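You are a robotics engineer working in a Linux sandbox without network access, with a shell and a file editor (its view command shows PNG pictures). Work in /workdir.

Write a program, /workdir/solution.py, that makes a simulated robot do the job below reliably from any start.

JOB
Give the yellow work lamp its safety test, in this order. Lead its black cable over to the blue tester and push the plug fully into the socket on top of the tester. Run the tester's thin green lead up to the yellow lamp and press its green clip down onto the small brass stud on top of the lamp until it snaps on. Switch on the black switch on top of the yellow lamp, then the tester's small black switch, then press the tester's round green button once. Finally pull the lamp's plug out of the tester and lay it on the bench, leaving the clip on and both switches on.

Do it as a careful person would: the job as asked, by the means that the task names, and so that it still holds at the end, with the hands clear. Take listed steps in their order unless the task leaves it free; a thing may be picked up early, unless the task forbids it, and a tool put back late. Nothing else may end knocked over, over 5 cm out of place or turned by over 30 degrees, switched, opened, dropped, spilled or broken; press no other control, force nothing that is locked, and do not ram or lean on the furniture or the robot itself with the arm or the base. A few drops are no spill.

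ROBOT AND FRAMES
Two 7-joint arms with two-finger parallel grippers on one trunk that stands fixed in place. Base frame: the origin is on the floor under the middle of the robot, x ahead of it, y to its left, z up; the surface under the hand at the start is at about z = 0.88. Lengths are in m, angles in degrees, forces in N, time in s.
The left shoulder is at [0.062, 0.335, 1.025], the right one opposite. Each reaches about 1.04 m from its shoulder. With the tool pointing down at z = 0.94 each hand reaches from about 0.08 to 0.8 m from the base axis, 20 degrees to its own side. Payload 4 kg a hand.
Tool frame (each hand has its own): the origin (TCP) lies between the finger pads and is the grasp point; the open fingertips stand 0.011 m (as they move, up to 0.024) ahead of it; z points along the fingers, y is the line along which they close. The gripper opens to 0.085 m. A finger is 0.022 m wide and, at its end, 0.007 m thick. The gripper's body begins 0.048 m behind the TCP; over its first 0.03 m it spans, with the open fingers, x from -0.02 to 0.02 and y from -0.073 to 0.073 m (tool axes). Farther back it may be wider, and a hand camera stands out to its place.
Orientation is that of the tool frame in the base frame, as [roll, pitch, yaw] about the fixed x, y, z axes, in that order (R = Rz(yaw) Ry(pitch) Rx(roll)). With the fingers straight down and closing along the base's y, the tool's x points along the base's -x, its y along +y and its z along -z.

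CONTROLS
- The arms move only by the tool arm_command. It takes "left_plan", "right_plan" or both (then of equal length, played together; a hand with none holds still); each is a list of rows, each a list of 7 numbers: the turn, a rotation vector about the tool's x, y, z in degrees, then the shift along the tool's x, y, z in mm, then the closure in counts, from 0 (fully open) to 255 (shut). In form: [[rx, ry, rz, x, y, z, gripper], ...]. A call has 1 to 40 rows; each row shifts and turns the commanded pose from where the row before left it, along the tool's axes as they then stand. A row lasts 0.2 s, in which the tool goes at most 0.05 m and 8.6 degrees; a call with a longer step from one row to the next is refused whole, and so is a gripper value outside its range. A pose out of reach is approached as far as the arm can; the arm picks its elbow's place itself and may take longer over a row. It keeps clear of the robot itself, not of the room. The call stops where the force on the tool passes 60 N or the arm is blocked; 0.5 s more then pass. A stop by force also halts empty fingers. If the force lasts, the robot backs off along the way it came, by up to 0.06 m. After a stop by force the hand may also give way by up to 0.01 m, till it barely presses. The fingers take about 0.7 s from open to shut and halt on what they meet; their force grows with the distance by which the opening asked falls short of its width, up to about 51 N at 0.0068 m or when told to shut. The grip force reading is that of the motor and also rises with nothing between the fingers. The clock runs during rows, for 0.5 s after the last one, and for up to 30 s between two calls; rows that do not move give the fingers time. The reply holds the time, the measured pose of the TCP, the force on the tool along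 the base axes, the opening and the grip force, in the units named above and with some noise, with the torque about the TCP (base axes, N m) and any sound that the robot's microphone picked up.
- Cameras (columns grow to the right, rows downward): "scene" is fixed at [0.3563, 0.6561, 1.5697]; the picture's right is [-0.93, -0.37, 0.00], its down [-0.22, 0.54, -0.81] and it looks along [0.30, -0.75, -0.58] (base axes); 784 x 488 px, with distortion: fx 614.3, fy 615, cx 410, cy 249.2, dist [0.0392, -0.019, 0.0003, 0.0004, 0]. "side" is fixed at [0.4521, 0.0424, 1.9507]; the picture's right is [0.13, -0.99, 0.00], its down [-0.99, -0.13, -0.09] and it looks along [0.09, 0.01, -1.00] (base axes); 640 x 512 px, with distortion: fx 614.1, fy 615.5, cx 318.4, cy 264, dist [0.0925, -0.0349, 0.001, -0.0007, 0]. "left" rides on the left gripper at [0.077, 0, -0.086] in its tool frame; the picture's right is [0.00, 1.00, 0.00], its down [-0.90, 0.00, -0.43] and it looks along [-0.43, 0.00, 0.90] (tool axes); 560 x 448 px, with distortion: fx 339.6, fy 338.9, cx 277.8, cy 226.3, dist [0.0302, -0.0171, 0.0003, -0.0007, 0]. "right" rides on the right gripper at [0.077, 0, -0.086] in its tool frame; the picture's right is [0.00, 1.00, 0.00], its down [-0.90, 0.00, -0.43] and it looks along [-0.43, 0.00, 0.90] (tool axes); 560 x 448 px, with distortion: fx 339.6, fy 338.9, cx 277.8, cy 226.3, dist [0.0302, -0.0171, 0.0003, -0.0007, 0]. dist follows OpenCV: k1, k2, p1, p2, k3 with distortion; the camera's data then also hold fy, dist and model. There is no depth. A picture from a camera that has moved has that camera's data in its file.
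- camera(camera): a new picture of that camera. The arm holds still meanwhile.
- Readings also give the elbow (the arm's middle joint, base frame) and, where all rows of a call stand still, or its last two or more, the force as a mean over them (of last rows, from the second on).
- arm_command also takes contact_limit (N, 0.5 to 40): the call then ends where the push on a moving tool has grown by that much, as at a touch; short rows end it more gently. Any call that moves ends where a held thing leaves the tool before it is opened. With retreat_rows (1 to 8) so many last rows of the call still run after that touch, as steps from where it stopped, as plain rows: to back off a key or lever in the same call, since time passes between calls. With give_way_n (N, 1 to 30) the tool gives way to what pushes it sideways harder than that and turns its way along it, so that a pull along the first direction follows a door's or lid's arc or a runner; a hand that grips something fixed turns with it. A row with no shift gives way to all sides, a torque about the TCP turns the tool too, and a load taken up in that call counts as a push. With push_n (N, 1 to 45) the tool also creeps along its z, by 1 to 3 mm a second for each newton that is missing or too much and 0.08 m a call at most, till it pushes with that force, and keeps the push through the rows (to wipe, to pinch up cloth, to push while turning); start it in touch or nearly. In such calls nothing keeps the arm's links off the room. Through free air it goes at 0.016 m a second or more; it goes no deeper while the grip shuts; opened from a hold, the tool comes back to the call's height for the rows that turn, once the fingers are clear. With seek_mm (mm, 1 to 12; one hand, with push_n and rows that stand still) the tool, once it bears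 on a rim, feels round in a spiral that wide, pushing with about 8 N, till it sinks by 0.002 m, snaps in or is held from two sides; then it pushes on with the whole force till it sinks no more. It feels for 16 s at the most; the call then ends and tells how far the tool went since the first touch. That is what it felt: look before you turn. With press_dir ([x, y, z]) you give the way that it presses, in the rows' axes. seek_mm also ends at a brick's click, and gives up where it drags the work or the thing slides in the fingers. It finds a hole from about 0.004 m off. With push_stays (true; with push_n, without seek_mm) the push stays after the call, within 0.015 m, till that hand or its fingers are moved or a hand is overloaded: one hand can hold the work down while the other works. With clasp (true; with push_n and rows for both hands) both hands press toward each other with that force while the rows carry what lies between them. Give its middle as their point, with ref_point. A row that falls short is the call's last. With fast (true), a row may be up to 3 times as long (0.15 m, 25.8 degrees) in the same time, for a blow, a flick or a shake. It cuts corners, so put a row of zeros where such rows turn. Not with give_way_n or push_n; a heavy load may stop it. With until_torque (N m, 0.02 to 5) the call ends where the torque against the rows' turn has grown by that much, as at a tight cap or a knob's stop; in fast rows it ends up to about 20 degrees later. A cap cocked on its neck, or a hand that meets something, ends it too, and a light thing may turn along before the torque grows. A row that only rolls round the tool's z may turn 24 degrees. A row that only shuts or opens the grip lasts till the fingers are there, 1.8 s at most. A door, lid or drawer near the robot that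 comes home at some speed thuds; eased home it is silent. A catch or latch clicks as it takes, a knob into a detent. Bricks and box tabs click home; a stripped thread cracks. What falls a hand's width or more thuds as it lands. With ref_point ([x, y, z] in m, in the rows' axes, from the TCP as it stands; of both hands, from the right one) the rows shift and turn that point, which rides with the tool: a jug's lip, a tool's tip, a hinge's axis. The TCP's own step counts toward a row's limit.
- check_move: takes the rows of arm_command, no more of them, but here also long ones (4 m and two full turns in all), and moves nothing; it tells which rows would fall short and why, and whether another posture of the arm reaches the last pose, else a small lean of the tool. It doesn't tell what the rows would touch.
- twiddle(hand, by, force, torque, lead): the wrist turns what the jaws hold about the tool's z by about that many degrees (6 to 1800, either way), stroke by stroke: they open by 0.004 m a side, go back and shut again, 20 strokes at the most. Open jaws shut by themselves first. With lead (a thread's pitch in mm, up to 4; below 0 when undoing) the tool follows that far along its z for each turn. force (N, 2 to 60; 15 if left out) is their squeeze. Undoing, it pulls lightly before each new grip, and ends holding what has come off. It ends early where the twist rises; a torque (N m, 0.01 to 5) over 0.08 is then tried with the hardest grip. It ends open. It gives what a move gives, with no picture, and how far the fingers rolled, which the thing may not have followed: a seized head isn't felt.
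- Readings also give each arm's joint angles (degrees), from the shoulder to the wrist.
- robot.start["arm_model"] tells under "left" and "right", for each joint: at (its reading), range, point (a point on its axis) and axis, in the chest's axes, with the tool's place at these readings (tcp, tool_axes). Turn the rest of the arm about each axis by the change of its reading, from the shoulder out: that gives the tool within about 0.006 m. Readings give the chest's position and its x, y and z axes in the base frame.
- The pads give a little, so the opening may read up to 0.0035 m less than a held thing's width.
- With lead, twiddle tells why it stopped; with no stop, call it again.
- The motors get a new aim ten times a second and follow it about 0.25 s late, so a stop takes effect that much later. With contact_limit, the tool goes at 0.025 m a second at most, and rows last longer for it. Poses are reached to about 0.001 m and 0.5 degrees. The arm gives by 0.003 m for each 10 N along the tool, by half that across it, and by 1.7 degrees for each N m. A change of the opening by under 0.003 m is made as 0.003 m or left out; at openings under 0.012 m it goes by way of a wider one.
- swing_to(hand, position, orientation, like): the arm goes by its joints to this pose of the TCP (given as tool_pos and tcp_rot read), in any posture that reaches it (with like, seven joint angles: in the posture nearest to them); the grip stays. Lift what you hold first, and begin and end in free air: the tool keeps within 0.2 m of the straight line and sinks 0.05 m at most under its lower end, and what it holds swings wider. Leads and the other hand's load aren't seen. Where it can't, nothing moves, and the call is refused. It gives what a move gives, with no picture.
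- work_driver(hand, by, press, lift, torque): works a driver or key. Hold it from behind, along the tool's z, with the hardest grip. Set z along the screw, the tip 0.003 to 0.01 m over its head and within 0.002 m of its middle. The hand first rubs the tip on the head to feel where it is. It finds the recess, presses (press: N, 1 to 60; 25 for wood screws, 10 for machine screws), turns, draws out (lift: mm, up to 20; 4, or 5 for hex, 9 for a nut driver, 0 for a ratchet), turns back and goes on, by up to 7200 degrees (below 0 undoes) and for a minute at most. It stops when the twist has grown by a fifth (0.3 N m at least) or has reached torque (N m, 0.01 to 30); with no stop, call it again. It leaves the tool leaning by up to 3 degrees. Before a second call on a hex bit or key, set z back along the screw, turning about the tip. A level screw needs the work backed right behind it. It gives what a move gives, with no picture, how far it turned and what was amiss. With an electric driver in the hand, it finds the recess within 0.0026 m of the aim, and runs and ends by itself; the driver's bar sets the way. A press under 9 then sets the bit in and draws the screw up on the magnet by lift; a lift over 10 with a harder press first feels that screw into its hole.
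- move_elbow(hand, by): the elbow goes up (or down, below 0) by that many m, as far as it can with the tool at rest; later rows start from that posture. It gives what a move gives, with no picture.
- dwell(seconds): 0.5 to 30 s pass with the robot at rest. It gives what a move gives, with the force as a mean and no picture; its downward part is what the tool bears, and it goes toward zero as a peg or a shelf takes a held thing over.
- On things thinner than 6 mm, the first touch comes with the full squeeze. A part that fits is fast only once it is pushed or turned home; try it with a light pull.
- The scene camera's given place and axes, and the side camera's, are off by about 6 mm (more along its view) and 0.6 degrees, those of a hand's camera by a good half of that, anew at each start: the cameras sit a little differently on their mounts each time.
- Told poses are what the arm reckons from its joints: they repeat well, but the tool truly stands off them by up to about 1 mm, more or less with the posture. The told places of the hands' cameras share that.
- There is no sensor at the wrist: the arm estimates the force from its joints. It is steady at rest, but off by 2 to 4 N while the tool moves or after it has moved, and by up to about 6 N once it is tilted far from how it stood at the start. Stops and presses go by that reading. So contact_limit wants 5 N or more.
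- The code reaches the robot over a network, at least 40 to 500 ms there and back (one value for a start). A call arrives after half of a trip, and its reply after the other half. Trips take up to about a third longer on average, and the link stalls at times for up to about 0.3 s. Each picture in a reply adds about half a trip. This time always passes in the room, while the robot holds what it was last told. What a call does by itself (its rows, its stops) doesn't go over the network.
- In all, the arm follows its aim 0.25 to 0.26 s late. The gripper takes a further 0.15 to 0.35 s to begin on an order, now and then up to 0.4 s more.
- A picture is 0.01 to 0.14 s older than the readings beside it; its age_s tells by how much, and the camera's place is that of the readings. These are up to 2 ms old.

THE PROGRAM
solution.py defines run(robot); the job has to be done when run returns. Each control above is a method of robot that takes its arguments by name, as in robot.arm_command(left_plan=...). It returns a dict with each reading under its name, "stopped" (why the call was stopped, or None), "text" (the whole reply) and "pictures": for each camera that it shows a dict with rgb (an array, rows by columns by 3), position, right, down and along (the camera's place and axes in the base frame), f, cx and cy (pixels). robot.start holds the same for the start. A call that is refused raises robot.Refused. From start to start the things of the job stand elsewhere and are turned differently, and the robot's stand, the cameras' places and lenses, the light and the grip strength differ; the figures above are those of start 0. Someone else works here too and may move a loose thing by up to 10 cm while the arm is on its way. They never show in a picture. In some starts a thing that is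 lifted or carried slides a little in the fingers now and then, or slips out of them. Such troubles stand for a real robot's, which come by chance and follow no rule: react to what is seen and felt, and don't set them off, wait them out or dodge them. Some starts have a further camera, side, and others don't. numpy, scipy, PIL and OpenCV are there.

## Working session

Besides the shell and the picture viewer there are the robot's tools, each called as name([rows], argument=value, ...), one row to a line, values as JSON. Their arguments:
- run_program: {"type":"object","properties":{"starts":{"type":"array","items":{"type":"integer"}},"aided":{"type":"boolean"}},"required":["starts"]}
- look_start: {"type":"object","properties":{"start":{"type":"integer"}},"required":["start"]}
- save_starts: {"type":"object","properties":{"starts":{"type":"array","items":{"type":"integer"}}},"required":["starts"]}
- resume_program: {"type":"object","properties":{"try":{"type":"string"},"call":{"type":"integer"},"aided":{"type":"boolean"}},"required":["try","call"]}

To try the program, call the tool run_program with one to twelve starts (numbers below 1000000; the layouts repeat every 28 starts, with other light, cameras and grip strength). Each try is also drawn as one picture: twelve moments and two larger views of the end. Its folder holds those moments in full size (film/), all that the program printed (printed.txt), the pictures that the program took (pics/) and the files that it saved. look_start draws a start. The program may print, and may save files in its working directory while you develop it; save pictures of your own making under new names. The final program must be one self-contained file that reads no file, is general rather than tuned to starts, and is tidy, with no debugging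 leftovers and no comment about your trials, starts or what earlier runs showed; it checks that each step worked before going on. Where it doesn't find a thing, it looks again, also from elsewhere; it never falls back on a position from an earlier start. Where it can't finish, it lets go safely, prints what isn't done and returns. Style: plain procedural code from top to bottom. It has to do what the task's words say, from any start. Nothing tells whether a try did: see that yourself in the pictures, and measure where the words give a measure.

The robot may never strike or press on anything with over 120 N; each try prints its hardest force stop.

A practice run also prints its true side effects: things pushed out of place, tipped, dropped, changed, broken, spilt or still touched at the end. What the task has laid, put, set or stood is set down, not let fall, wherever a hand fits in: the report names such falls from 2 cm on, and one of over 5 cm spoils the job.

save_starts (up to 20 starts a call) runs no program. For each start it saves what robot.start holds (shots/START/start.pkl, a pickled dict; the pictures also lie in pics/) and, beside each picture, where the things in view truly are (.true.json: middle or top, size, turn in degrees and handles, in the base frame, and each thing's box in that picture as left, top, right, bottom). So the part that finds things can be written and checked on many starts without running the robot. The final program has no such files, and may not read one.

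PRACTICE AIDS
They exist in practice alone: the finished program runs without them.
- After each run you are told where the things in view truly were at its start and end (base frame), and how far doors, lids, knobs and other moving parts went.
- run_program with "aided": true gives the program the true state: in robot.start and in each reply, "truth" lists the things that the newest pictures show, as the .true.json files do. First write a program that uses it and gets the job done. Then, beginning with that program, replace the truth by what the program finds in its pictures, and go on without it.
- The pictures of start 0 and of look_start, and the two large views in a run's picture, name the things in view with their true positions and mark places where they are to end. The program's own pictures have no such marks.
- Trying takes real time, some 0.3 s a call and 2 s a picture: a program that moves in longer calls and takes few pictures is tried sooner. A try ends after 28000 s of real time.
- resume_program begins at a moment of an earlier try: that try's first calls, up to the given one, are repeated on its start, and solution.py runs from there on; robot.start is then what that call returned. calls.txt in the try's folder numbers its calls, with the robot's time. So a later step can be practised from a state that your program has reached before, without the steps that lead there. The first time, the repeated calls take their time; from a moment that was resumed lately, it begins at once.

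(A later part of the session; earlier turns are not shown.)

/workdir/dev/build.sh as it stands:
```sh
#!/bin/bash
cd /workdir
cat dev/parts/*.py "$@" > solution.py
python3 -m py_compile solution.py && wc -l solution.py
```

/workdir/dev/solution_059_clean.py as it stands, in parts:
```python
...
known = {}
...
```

View /tmp/a.png

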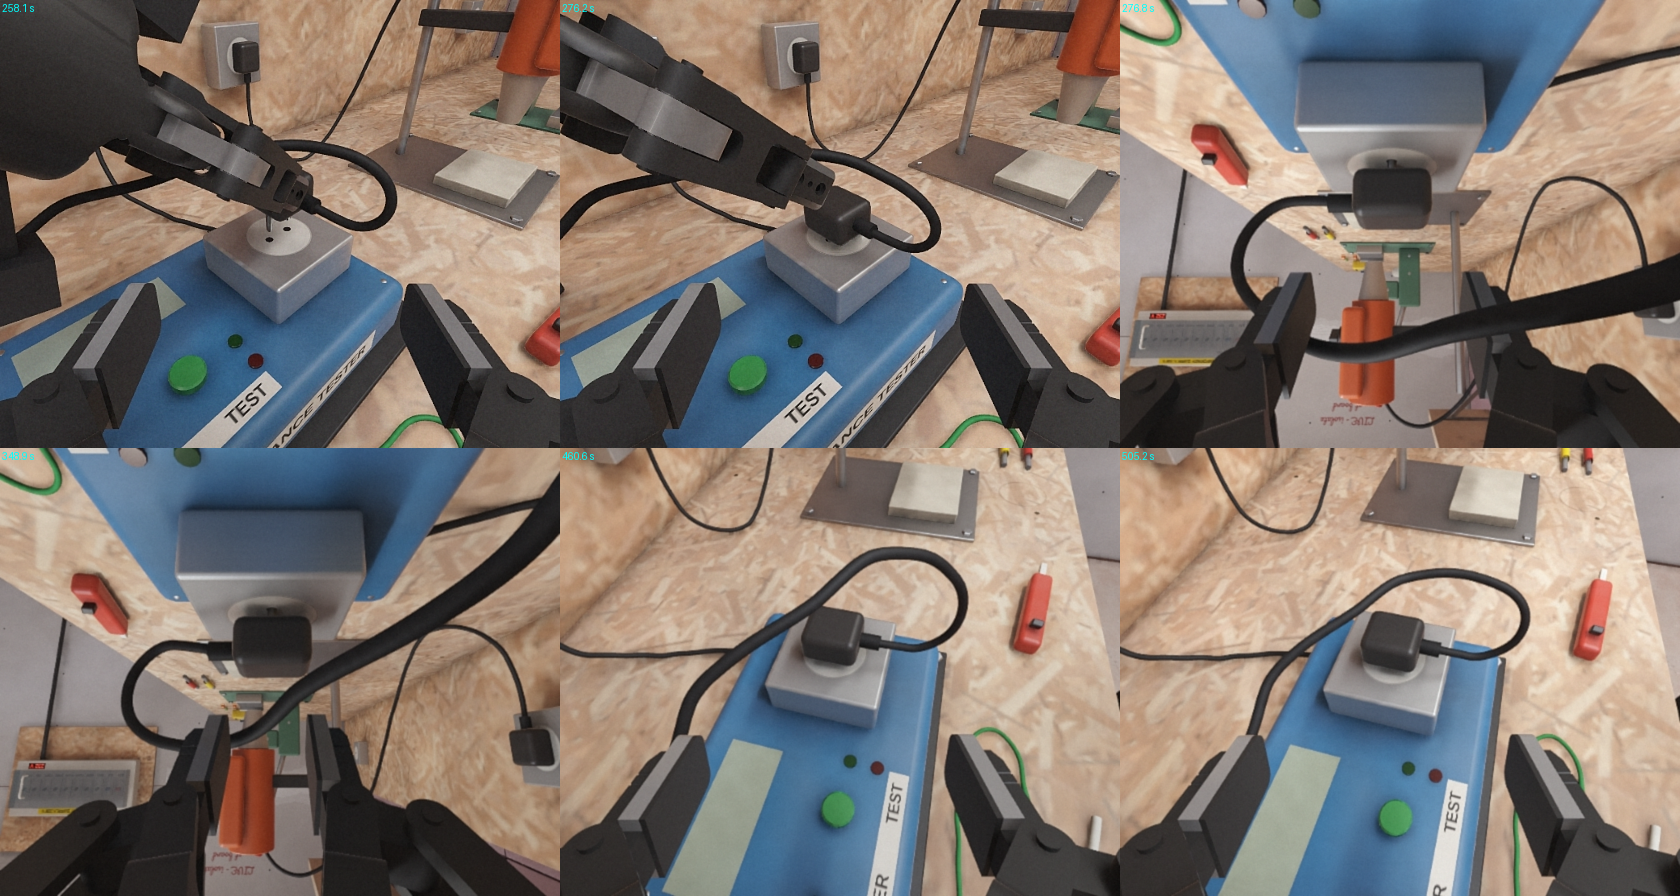

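```bash
cd /workdir; cat dev/x_limit.py; sed -n 60,110p dev/trace.py; grep -n "def shut_empty" -A22 dev/parts/40_motion.py
```

```text
STATE = {'model': {'left': {'at': [38.77, -1.07, 13.57, 63.85, 0.23, 117.15, 155.05], 'range': [[-175.0, 175.0], [-126.0, 126.0], [-175.0, 175.0], [2.0, 145.0], [-175.0, 175.0], [-117.0, 117.0], [-175.0, 175.0]], 'point': [[0.06, 0.33, -0.1284], [0.0634, 0.3342, 0.0], [0.0643, 0.3416, 0.2103], [0.0585, 0.3383, 0.4207], [0.2237, 0.254, 0.516], [0.309, 0.2139, 0.5644], [0.309, 0.2135, 0.397]], 'axis': [[0.0, 0.0, -1.0], [0.6262, 0.7796, 0.0], [-0.0146, 0.0117, 0.9998], [0.4258, 0.9048, -0.0044], [0.8056, -0.3769, 0.457], [0.4242, 0.9056, -0.0009], [0.0004, -0.0012, -1.0]], 'slides': [False, False, False, False, False, False, False], 'tcp': [0.309, 0.2134, 0.2549], 'tool_axes': [[-1.0, 0.0026, -0.0004], [0.0026, 1.0, -0.0012], [0.0004, -0.0012, -1.0]]}, 'right': {'at': [-107.83, -17.92, -80.02, 89.88, -17.71, 93.18, -152.77], 'range': [[-175.0, 175.0], [-126.0, 126.0], [-175.0, 175.0], [2.0, 145.0], [-175.0, 175.0], [-117.0, 117.0], [-175.0, 175.0]], 'point': [[0.06, -0.33, -0.1284], [0.0549, -0.3284, 0.0], [0.0686, -0.2648, 0.2002], [0.0913, -0.1978, 0.3984], [0.2791, -0.2879, 0.408], [0.3732, -0.3362, 0.4138], [0.3733, -0.336, 0.2464]], 'axis': [[0.0, 0.0, 1.0], [0.952, -0.3061, 0.0], [-0.0942, -0.2929, -0.9515], [0.4518, 0.8391, -0.303], [-0.8873, 0.4578, -0.0552], [0.4585, 0.8887, 0.0008], [-0.0001, -0.0008, 1.0]], 'slides': [False, False, False, False, False, False, False], 'tcp': [0.3733, -0.3358, 0.1043], 'tool_axes': [[-1.0, 0.0011, -0.0001], [0.0011, 1.0, 0.0008], [0.0001, 0.0008, -1.0]]}}, 'chest': np.array([0.0001, 0.0001, 1.0248]), 'tester': np.array([[0.999999, -0.000937, -0.000433, 0.550164], [0.000937, 0.999999, -0.000419, -0.145752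], [0.000433, 0.000419, 1.0, 0.880105], [0.0, 0.0, 0.0, 1.0]]), 'other lamp': np.array([[0.0, -1.0, 0.0, 0.605], [1.0, 0.0, 0.0, 0.46], [0.0, 0.0, 1.0, 0.88], [0.0, 0.0, 0.0, 1.0]]), 'mount error': {'left': np.array([[0.999979, 0.005009, 0.004146, -0.001799], [-0.005004, 0.999987, -0.001263, 0.000529], [-0.004152, 0.001242, 0.999991, 0.005216], [0.0, 0.0, 0.0, 1.0]]), 'right': np.array([[0.999996, 0.001132, -0.002745, 0.002336], [-0.001141, 0.999995, -0.003077, -0.003924], [0.002742, 0.00308, 0.999991, 0.001528], [0.0, 0.0, 0.0, 1.0]])}, 'gain': {'scene': np.array([1.172816, 1.190014, 1.209199]), 'side': np.array([1.155565, 1.152878, 1.166709]), 'left': np.array([1.152413, 1.153887, 1.158263]), 'right': np.array([1.073677, 1.044973, 1.052721])}, 'fixed cameras': ['scene', 'side'], 'lamp': np.array([[-0.361588, -0.932338, 6.9e-05, 0.628453], [0.932338, -0.361588, -0.000113, 0.28285], [0.00013, 2.3e-05, 1.0, 0.879709], [0.0, 0.0, 0.0, 1.0]])}
def run(robot):
    global lift
    known.clear()
    known.update({"robot": robot, "reading": robot.start, "random": np.random.default_rng(0), "sounds": [], "tried": [], "clip is on": False, "cable": np.zeros((0, 3)), "laid down": [], "winding": 0.0, "survey": []})
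    known.update(STATE)
    known["closure"] = {"left": 255, "right": 0}
    known["aim"] = {hand: measured(hand) for hand in HANDS}
    tool = frame(Rotation.from_euler("xyz", [-179.3, -29.9, -0.6], degrees=True).as_matrix(), [0.5412, -0.0529, 1.02])
    plug = frame(turn(UP, 89.5), [0.55, -0.053, 1.009])
    known.update({"holder": "left", "held": "plug", "firm": True, "grip width": 0.036, "hold": inverse(tool) @ plug, "taken from": frame(turn(UP, 7), [0.788, 0.187, 0.908]), "clip": frame(position=[0.47, 0.17, 0.897])})
    real, lift = lift, lambda hand: False
    done = insert_plug("left")
    lift = real
    if not done:
        put_away("left", "plug", socket_goals())
    else:
        look_at_plug()
    print("first insert", done, "plug_in", plug_in())
            self.n += 1
            r = getattr(self.r, name)(**k)
            if name == 'camera':
                LOG['truth'] = r.get('truth', []); return r
            hs = [h for h in HANDS if h + '_plan' in k or k.get('hand') == h] or ['left']; h = hs[0]
            extra = [l[:60] for l in r['text'].split('\n') if l and not l.startswith(('left_', 'right_', 'left joints', 'right joints', 'chest', 'time_s', 'stops so'))]
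            _log(f"{r['time_s']:6.1f}", "  " * LOG["depth"], f"#{self.n}", name[:5], ''.join(x[0].upper() for x in hs), len(k.get(h + '_plan', [])), {a: b for a, b in k.items() if a in ('push_n', 'seek_mm', 'contact_limit')} or '',
                  np.round(np.array(r[h + '_tool_pos']) * 1000, 1).tolist(), r[h + '_tcp_rot'], 'q', np.round(r[h + '_joint angles']).astype(int).tolist(), 'F', r[h + '_wrist_force'], 'w', r[h + '_width'], extra or '')
            return r
        return call
_take_picture = take_picture
def take_picture(camera):
    v = _take_picture(camera); v['id'] = known['robot'].n; v['truth'] = LOG.get('truth'); LOG['views'].append(v)
    ts = [f"{t['name'].split()[-1]} {t['centre']} y{t.get('yaw')} t{t.get('tilt')}" for t in v['truth'] or [] if t['name'] in ('yellow task lamp plug', 'green earth clip', 'yellow task lamp')]
    _say(f"#{v['id']} pic", camera, *(ts if LOG['depth'] != 1 or 'tester' in known else []))
    return v
_run = run
def run(robot):
    try: _run(_Spy(robot))
    finally:
        open('trace.txt', 'w').write("\n".join(_LINES) + "\n")
        keep = lambda v: {k: x for k, x in v.items() if k not in ('black', 'yellow', 'green', 'blue', 'red', 'rgb')}
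        pickle.dump({'views': [keep(v) for v in LOG['views']], 'known': {k: x for k, x in known.items() if k not in ('robot', 'survey', 'reading')}}, open('views.pkl', 'wb'))
180:def shut_empty(hand):
181-    """Shuts the fingers on nothing, and tells whether it could: a cable that they catch is let go and left behind."""
182-    for _ in range(3):
183-        set_fingers(hand, 0)
184-        if opening(hand) < 0.0015:
185-            return True
186-        set_fingers(hand, 0.03)
187-        travel(hand, shifted(backed(aim(hand), 0.04), 0.03 * UP), pace=0.02)
188-    return False
189-
190-
191-def mirrored(hand, position, heading, tilt):
192-    """A pose of the left hand, or its mirror image for the right one."""
193-    side = 1 if hand == "left" else -1
194-    return tool_pose(np.array(position) * [1, side, 1], side * heading, tilt)
195-
196-
197-def rest_pose(hand):
198-    return mirrored(hand, (0.42, 0.36, 1.27), 0, 35)
199-
200-
201-def swing(hand, goal, angles):
202-    """Takes the hand to a pose by its joints, in the posture nearest to these angles, if the arm can."""
```

```bash
cd /workdir; cat > dev/x_cut.py <<'E'

class _Cut(BaseException): pass
_tp2 = take_picture
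def take_picture(camera):
    if known['reading']['time_s'] > 600: raise RuntimeError('cut for development')
    return _tp2(camera)
E
cat dev/parts/99_run.py | tail -50; dev/build.sh dev/trace.py dev/x_cut.py
```

```text
            return None
    return view


def still_off():
    """A click before the switches' turn means that a cable may have put one of them on."""
    return not any("click" in line for line in known["sounds"]) or check_switches(False) is not None


def still_on():
    view = check_switches(True)
    return view is not None and clip_is_on(view)


def clear_away():
    """Lays down whatever is still held and takes both hands out of the way."""
    for hand in HANDS:
        if holds(hand):
            lay_down(hand, known["held"])
    for hand in HANDS:
        park(hand)


def run(robot):
    start = robot.start
    known.clear()
    known.update({"robot": robot, "reading": start, "model": start["arm_model"],
                  "chest": np.array(start["chest position"]), "random": np.random.default_rng(0),
                  "fixed cameras": [camera for camera in start["pictures"] if camera not in HANDS],
                  "closure": dict.fromkeys(HANDS, 0), "holder": None, "mount error": {}, "gain": {},
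                  "sounds": [], "listening from": 0, "tried": [], "laid down": [], "clip is on": False})
    known["aim"] = {hand: measured(hand) for hand in HANDS}
    steps = [("find the tester and the lamp", get_ready),
             ("plug the lamp into the tester", plug_in),
             ("keep both switches off till the clip is on", still_off),
             ("snap the clip onto the stud", clip_on),
             ("keep both switches off till their turn", still_off),
             ("switch the lamp on", lambda: set_switch("lamp", True)),
             ("switch the tester on", lambda: set_switch("tester", True)),
             ("press the test button", run_test),
             ("unplug the lamp and lay the plug on the bench", unplug),
             ("see that the clip and both switches are still on", still_on)]
    try:
        while steps and steps[0][1]():
            print("Done:", steps.pop(0)[0])
    except (robot.Refused, ArithmeticError, LookupError, ValueError, cv2.error) as trouble:
        print("Giving up:", repr(trouble))
    for words, _ in steps:
        print("Not done:", words)
    clear_away()
2266 solution.py
```

run_program(starts=[495,496], aided=true)

```text
start 495: the program ran to its end; ended at 600 s after 257 calls; force stops 0; side effects: none; picture: runs/062_start495/film.png
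truly, at the start (base frame, m): yellow task lamp plug middle [0.792, 0.241, 0.902], turned 73.0 degrees; test outlet on top of the appliance tester middle [0.55, -0.195, 0.958], turned 90.0 degrees; yellow task lamp middle [0.746, 0.103, 0.967], turned -162.0 degrees; yellow task lamp switch middle [0.744, 0.108, 1.06], turned to -0.0 degrees (shut 0.0, open 60.0); appliance tester power switch middle [0.515, -0.035, 0.95], turned to -0.0 degrees (shut 0.0, open 60.0); appliance tester test button middle [0.52, -0.09, 0.944], slid to -0.0 (shut 0.0, open 0.004); voltage pen switch middle [0.367, -0.333, 0.908], turned to -0.0 degrees (shut 0.0, open 60.0); voltage pen middle [0.357, -0.385, 0.891], turned 170.0 degrees; heat gun dial middle [0.455, -0.6, 1.095], turned to 0.0 degrees (shut 0.0, open 120.0); electrician bench second drawer middle [0.476, -0.312, 0.762], slid to 0.0 (shut 0.0, open 0.34); earth test lead middle [0.409, -0.034, 0.883]; heat gun lead middle [0.712, -0.528, 1.041]; green earth clip middle [0.47, 0.12, 0.897], turned -90.0 degrees; ceiling rose middle [0.71, 0.21, 1.467], turned -88.0 degrees; white flex offcut middle [0.332, 0.025, 0.883]; red task lamp switch middle [0.595, 0.43, 1.06], turned to -0.0 degrees (shut 0.0, open 60.0)
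truly, at the end (base frame, m): yellow task lamp plug middle [0.675, -0.054, 0.903], turned 154.0 degrees; test outlet on top of the appliance tester middle [0.55, -0.195, 0.958], turned 90.0 degrees; yellow task lamp middle [0.726, 0.061, 0.967], turned -136.0 degrees; yellow task lamp switch middle [0.73, 0.057, 1.06], turned to 59.8 degrees (shut 0.0, open 60.0); appliance tester power switch middle [0.525, -0.035, 0.95], turned to 60.0 degrees (shut 0.0, open 60.0); appliance tester test button middle [0.52, -0.09, 0.944], slid to -0.0 (shut 0.0, open 0.004); red task lamp switch middle [0.595, 0.43, 1.06], turned to -0.0 degrees (shut 0.0, open 60.0); heat gun dial middle [0.455, -0.6, 1.095], turned to 0.0 degrees (shut 0.0, open 120.0); ceiling rose middle [0.71, 0.41, 1.467], turned -89.0 degrees; ceiling rose middle [0.71, 0.31, 1.467], turned -89.0 degrees; red task lamp middle [0.6, 0.43, 0.967], turned -90.0 degrees; cross screwdriver middle [0.703, -0.25, 1.465], turned -92.0 degrees; voltage pen switch middle [0.367, -0.333, 0.908], turned to -0.0 degrees (shut 0.0, open 60.0); ceiling rose middle [0.71, 0.21, 1.467], turned -88.0 degrees; voltage pen middle [0.357, -0.385, 0.891], turned 170.0 degrees; heat gun lead middle [0.712, -0.528, 1.041]
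truly, parts that move: yellow task lamp switch turns from 0 (shut) to 60 (open) degrees: -0 at the start, -0 to 59.8 on the way, 59.8 at the end; appliance tester power switch turns from 0 (shut) to 60 (open) degrees: -0 at the start, -0 to 60 on the way, 60 at the end; appliance tester test button slides from 0 (shut) to 4 (open) mm: -0 at the start, -0 to 3 on the way, -0 at the end; voltage pen switch turns from 0 (shut) to 60 (open) degrees: -0 at the start, -0 to -0 on the way, -0 at the end; heat gun dial turns from 0 (shut) to 120 (open) degrees: 0 at the start, 0 to 0 on the way, 0 at the end; electrician bench second drawer slides from 0 (shut) to 340 (open) mm: 0 at the start, 0 to 0 on the way, 0 at the end; red task lamp switch turns from 0 (shut) to 60 (open) degrees: -0 at the start, -0 to -0 on the way, -0 at the end; electrician bench first drawer slides from 0 (shut) to 340 (open) mm: 0 at the start, 0 to 0 on the way, 0 at the end
Done: find the tester and the lamp
Done: plug the lamp into the tester
Done: keep both switches off till the clip is on
Done: snap the clip onto the stud
Done: keep both switches off till their turn
Done: switch the lamp on
Done: switch the tester on
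Done: press the test button
Done: unplug the lamp and lay the plug on the bench
Done: see that the clip and both switches are still on

start 496: the program crashed; ended at 603 s after 239 calls; force stops 0; side effects: none; picture: runs/062_start496/film.png
truly, at the start (base frame, m): yellow task lamp plug middle [0.742, 0.139, 0.898], turned -145.0 degrees; test outlet on top of the appliance tester middle [0.55, -0.245, 0.958], turned 90.0 degrees; yellow task lamp middle [0.765, 0.007, 0.967], turned -55.0 degrees; yellow task lamp switch middle [0.761, 0.004, 1.06], turned to -0.0 degrees (shut 0.0, open 60.0); appliance tester power switch middle [0.515, -0.085, 0.95], turned to -0.0 degrees (shut 0.0, open 60.0); appliance tester test button middle [0.52, -0.14, 0.944], slid to -0.0 (shut 0.0, open 0.004); red task lamp switch middle [0.595, 0.38, 1.06], turned to -0.0 degrees (shut 0.0, open 60.0); red task lamp middle [0.6, 0.38, 0.967], turned -90.0 degrees; green earth clip middle [0.47, 0.07, 0.897], turned -90.0 degrees; earth test lead middle [0.409, -0.084, 0.883]; white flex offcut middle [0.332, -0.025, 0.883]; electrician bench first drawer middle [0.476, 0.159, 0.762], slid to 0.0 (shut 0.0, open 0.34); yellow task lamp lead middle [0.695, 0.136, 0.92]; voltage pen switch middle [0.367, -0.383, 0.908], turned to -0.0 degrees (shut 0.0, open 60.0); red task lamp lead middle [0.747, 0.319, 0.899]
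truly, at the end (base frame, m): yellow task lamp plug middle [0.568, 0.054, 0.898], turned 33.0 degrees; test outlet on top of the appliance tester middle [0.55, -0.245, 0.958], turned 90.0 degrees; yellow task lamp middle [0.765, 0.007, 0.967], turned -55.0 degrees; yellow task lamp switch middle [0.761, 0.004, 1.06], turned to -0.0 degrees (shut 0.0, open 60.0); appliance tester power switch middle [0.515, -0.085, 0.95], turned to -0.0 degrees (shut 0.0, open 60.0); appliance tester test button middle [0.52, -0.14, 0.944], slid to -0.0 (shut 0.0, open 0.004); red task lamp switch middle [0.595, 0.38, 1.06], turned to -0.0 degrees (shut 0.0, open 60.0); red task lamp middle [0.6, 0.38, 0.967], turned -90.0 degrees; voltage pen switch middle [0.367, -0.383, 0.908], turned to -0.0 degrees (shut 0.0, open 60.0); green earth clip middle [0.46, 0.068, 0.897], turned -97.0 degrees; earth test lead middle [0.408, -0.084, 0.883]; voltage pen middle [0.357, -0.435, 0.891], turned 170.0 degrees; ceiling rose middle [0.71, 0.26, 1.467], turned -89.0 degrees; ceiling rose middle [0.71, 0.16, 1.467], turned -88.0 degrees; white flex offcut middle [0.332, -0.025, 0.883]; ceiling rose middle [0.71, 0.36, 1.467], turned -89.0 degrees
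truly, parts that move: yellow task lamp switch turns from 0 (shut) to 60 (open) degrees: -0 at the start, -0 to -0 on the way, -0 at the end; appliance tester power switch turns from 0 (shut) to 60 (open) degrees: -0 at the start, -0 to -0 on the way, -0 at the end; appliance tester test button slides from 0 (shut) to 4 (open) mm: -0 at the start, -0 to -0 on the way, -0 at the end; red task lamp switch turns from 0 (shut) to 60 (open) degrees: -0 at the start, -0 to -0 on the way, -0 at the end; electrician bench first drawer slides from 0 (shut) to 340 (open) mm: 0 at the start, 0 to 0 on the way, 0 at the end; voltage pen switch turns from 0 (shut) to 60 (open) degrees: -0 at the start, -0 to -0 on the way, -0 at the end; heat gun dial turns from 0 (shut) to 120 (open) degrees: 0 at the start, 0 to 0 on the way, 0 at the end; electrician bench second drawer slides from 0 (shut) to 340 (open) mm: 0 at the start, 0 to 0 on the way, 0 at the end
Done: find the tester and the lamp
Traceback (most recent call last):
  File "solution.py", line 2256, in run
    try: _run(_Spy(robot))
         ~~~~^^^^^^^^^^^^^
  File "solution.py", line 2172, in run
    while steps and steps[0][1]():
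                    ~~~~~~~~~~~^^
  File "solution.py", line 1874, in plug_in
    if not stand_plug_in_socket():
           ~~~~~~~~~~~~~~~~~~~~^^
  File "solution.py", line 1865, in stand_plug_in_socket
    put_away(hand, "plug", socket_goals())
    ~~~~~~~~^^^^^^^^^^^^^^^^^^^^^^^^^^^^^^
  File "solution.py", line 2202, in g
    try: r = f(*a, **k)
             ~^^^^^^^^^
  File "solution.py", line 1760, in put_away
    survey()
    ~~~~~~^^
  File "solution.py", line 2202, in g
    try: r = f(*a, **k)
             ~^^^^^^^^^
  File "solution.py", line 917, in survey
    views += [take_picture(hand) for hand in HANDS]
              ~~~~~~~~~~~~^^^^^^
  File "solution.py", line 2265, in take_picture
    if known['reading']['time_s'] > 600: raise RuntimeError('cut for development')
                                         ^^^^^^^^^^^^^^^^^^^^^^^^^^^^^^^^^^^^^^^^^
RuntimeError: cut for development
```

```bash
cd /workdir; dev/build.sh; ls -d runs/062*
```

```text
2178 solution.py
runs/062_start495
runs/062_start496
```

```bash
cd /workdir; stat -c '%y %n' runs/06[012]_*/calls.txt | cut -c12-19,36- | tr '\n' ';'; echo; for d in runs/06[01]_*; do tail -1 $d/calls.txt | cut -d' ' -f2; done | tr '\n' ' '; echo; f=$(find runs/062_start496 -name trace.txt); grep -E "take_hold|close_on|insert_plug|push_plug|lay_down|shut_empty|press_on|unplug|best_goal|nudge|plan_carry" $f | grep -e "->" | cut -c1-150 | head -70
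```

```text
00:00:00 runs/060_start460/calls.txt;00:00:00 runs/060_start461/calls.txt;00:00:00 runs/060_start462/calls.txt;00:00:00 runs/060_start463/calls.txt;00:00:00 runs/060_start464/calls.txt;00:00:00 runs/060_start465/calls.txt;00:00:00 runs/060_start466/calls.txt;00:00:00 runs/060_start467/calls.txt;00:00:00 runs/060_start468/calls.txt;00:00:00 runs/060_start469/calls.txt;00:00:00 runs/060_start470/calls.txt;00:00:00 runs/060_start471/calls.txt;00:00:00 runs/061_start472/calls.txt;00:00:00 runs/061_start473/calls.txt;00:00:00 runs/061_start474/calls.txt;00:00:00 runs/061_start475/calls.txt;00:00:00 runs/061_start480/calls.txt;00:00:00 runs/061_start481/calls.txt;00:00:00 runs/061_start487/calls.txt;00:00:00 runs/061_start491/calls.txt;00:00:00 runs/061_start492/calls.txt;00:00:00 runs/061_start495/calls.txt;00:00:00 runs/061_start496/calls.txt;00:00:00 runs/061_start498/calls.txt;00:00:00 runs/062_start495/calls.txt;00:00:00 runs/062_start496/calls.txt;
260.1 303.8 309.0 345.5 314.2 257.9 280.2 441.6 642.7 266.9 272.3 279.6 344.3 288.2 306.7 275.6 341.1 279.8 332.4 396.6 320.1 823.2 1989.0 272.5 
  50.1    plan_carry plug (([[549.3, -244.7, 989.0] [0.0, 0.0, 89.8]],0),([[549.3, -244.7, 989.0] [-0.0, -0.0, -90.2]],4)) -> ((right,[[-8.4, -41.1, 1
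  81.1    close_on -> True
  81.1  take_hold -> right cpu 5.5
  86.3  insert_plug -> False
  86.3      best_goal right plug (([[389.7, -134.1, 897.7] [0.0, -90.0, 0.0]],11.488),([[389.7, -134.1, 897.7] [45.0, -90.0, 0.0]],10.677),([[389.7, -
  99.6    lay_down -> None cpu 4.9
 146.7    plan_carry plug (([[549.3, -244.7, 989.0] [0.0, 0.0, 89.8]],0),([[549.3, -244.7, 989.0] [-0.0, -0.0, -90.2]],4)) -> ((right,[[0.0, 0.0, 11.0
 155.4    shut_empty -> True
 185.3    close_on -> False
 185.3  take_hold -> None cpu 6.4
 198.2    plan_carry plug (([[549.3, -244.7, 989.0] [0.0, 0.0, 89.8]],0),([[549.3, -244.7, 989.0] [-0.0, -0.0, -90.2]],4)) -> ((left,[[18.8, 0.0, 22.4
 220.4    close_on -> True
 220.4  take_hold -> left cpu 5.3
 220.4    best_goal left plug (([[549.3, -244.7, 989.0] [0.0, 0.0, 89.8]],0),([[549.3, -244.7, 989.0] [-0.0, -0.0, -90.2]],4),([[389.7, -134.1, 897.7]
 259.4    push_plug_home -> True
 259.4  insert_plug -> True cpu 3.4
 354.2    plan_carry plug (([[549.3, -244.7, 989.0] [0.0, 0.0, 89.8]],0),([[549.3, -244.7, 989.0] [-0.0, -0.0, -90.2]],4)) -> ((left,[[-27.4, 0.0, -10
 394.9    close_on -> True
 394.9  take_hold -> left cpu 4.5
 394.9    best_goal left plug (([[549.3, -244.7, 989.0] [0.0, 0.0, 89.8]],0),([[549.3, -244.7, 989.0] [-0.0, -0.0, -90.2]],4),([[389.7, -134.1, 897.7]
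 399.5  insert_plug -> False cpu 2.5
 399.5      best_goal left plug (([[389.7, -134.1, 897.7] [0.0, -90.0, 0.0]],11.488),([[389.7, -134.1, 897.7] [45.0, -90.0, 0.0]],10.677),([[389.7, -1
 414.1    lay_down -> None cpu 5.3
 450.5    plan_carry plug (([[549.3, -244.7, 989.0] [0.0, 0.0, 89.8]],0),([[549.3, -244.7, 989.0] [-0.0, -0.0, -90.2]],4)) -> ((right,[[-22.4, 0.0, -1
 477.3    close_on -> True
 477.3  take_hold -> right cpu 4.0
 477.3    best_goal right plug (([[549.3, -244.7, 989.0] [0.0, 0.0, 89.8]],0),([[549.3, -244.7, 989.0] [-0.0, -0.0, -90.2]],4),([[389.7, -134.1, 897.7
 481.8  insert_plug -> False cpu 2.4
 481.8      best_goal right plug (([[389.7, -134.1, 897.7] [0.0, -90.0, 0.0]],11.488),([[389.7, -134.1, 897.7] [45.0, -90.0, 0.0]],10.677),([[389.7, -
 502.6    lay_down -> None cpu 3.1
 535.4    plan_carry plug (([[549.3, -244.7, 989.0] [0.0, 0.0, 89.8]],0),([[549.3, -244.7, 989.0] [-0.0, -0.0, -90.2]],4)) -> ((right,[[-22.4, 0.0, -1
 558.4    close_on -> True
 558.4  take_hold -> right cpu 3.7
 558.4    best_goal right plug (([[549.3, -244.7, 989.0] [0.0, 0.0, 89.8]],0),([[549.3, -244.7, 989.0] [-0.0, -0.0, -90.2]],4),([[389.7, -134.1, 897.7
 562.8  insert_plug -> False cpu 2.4
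 562.8      best_goal right plug (([[389.7, -134.1, 897.7] [0.0, -90.0, 0.0]],11.488),([[389.7, -134.1, 897.7] [45.0, -90.0, 0.0]],10.677),([[389.7, -
 582.5    lay_down -> None cpu 3.5
```

```bash
cd /workdir; cmp solution.py dev/solution_059_clean.py && echo same
```

```text
same
```

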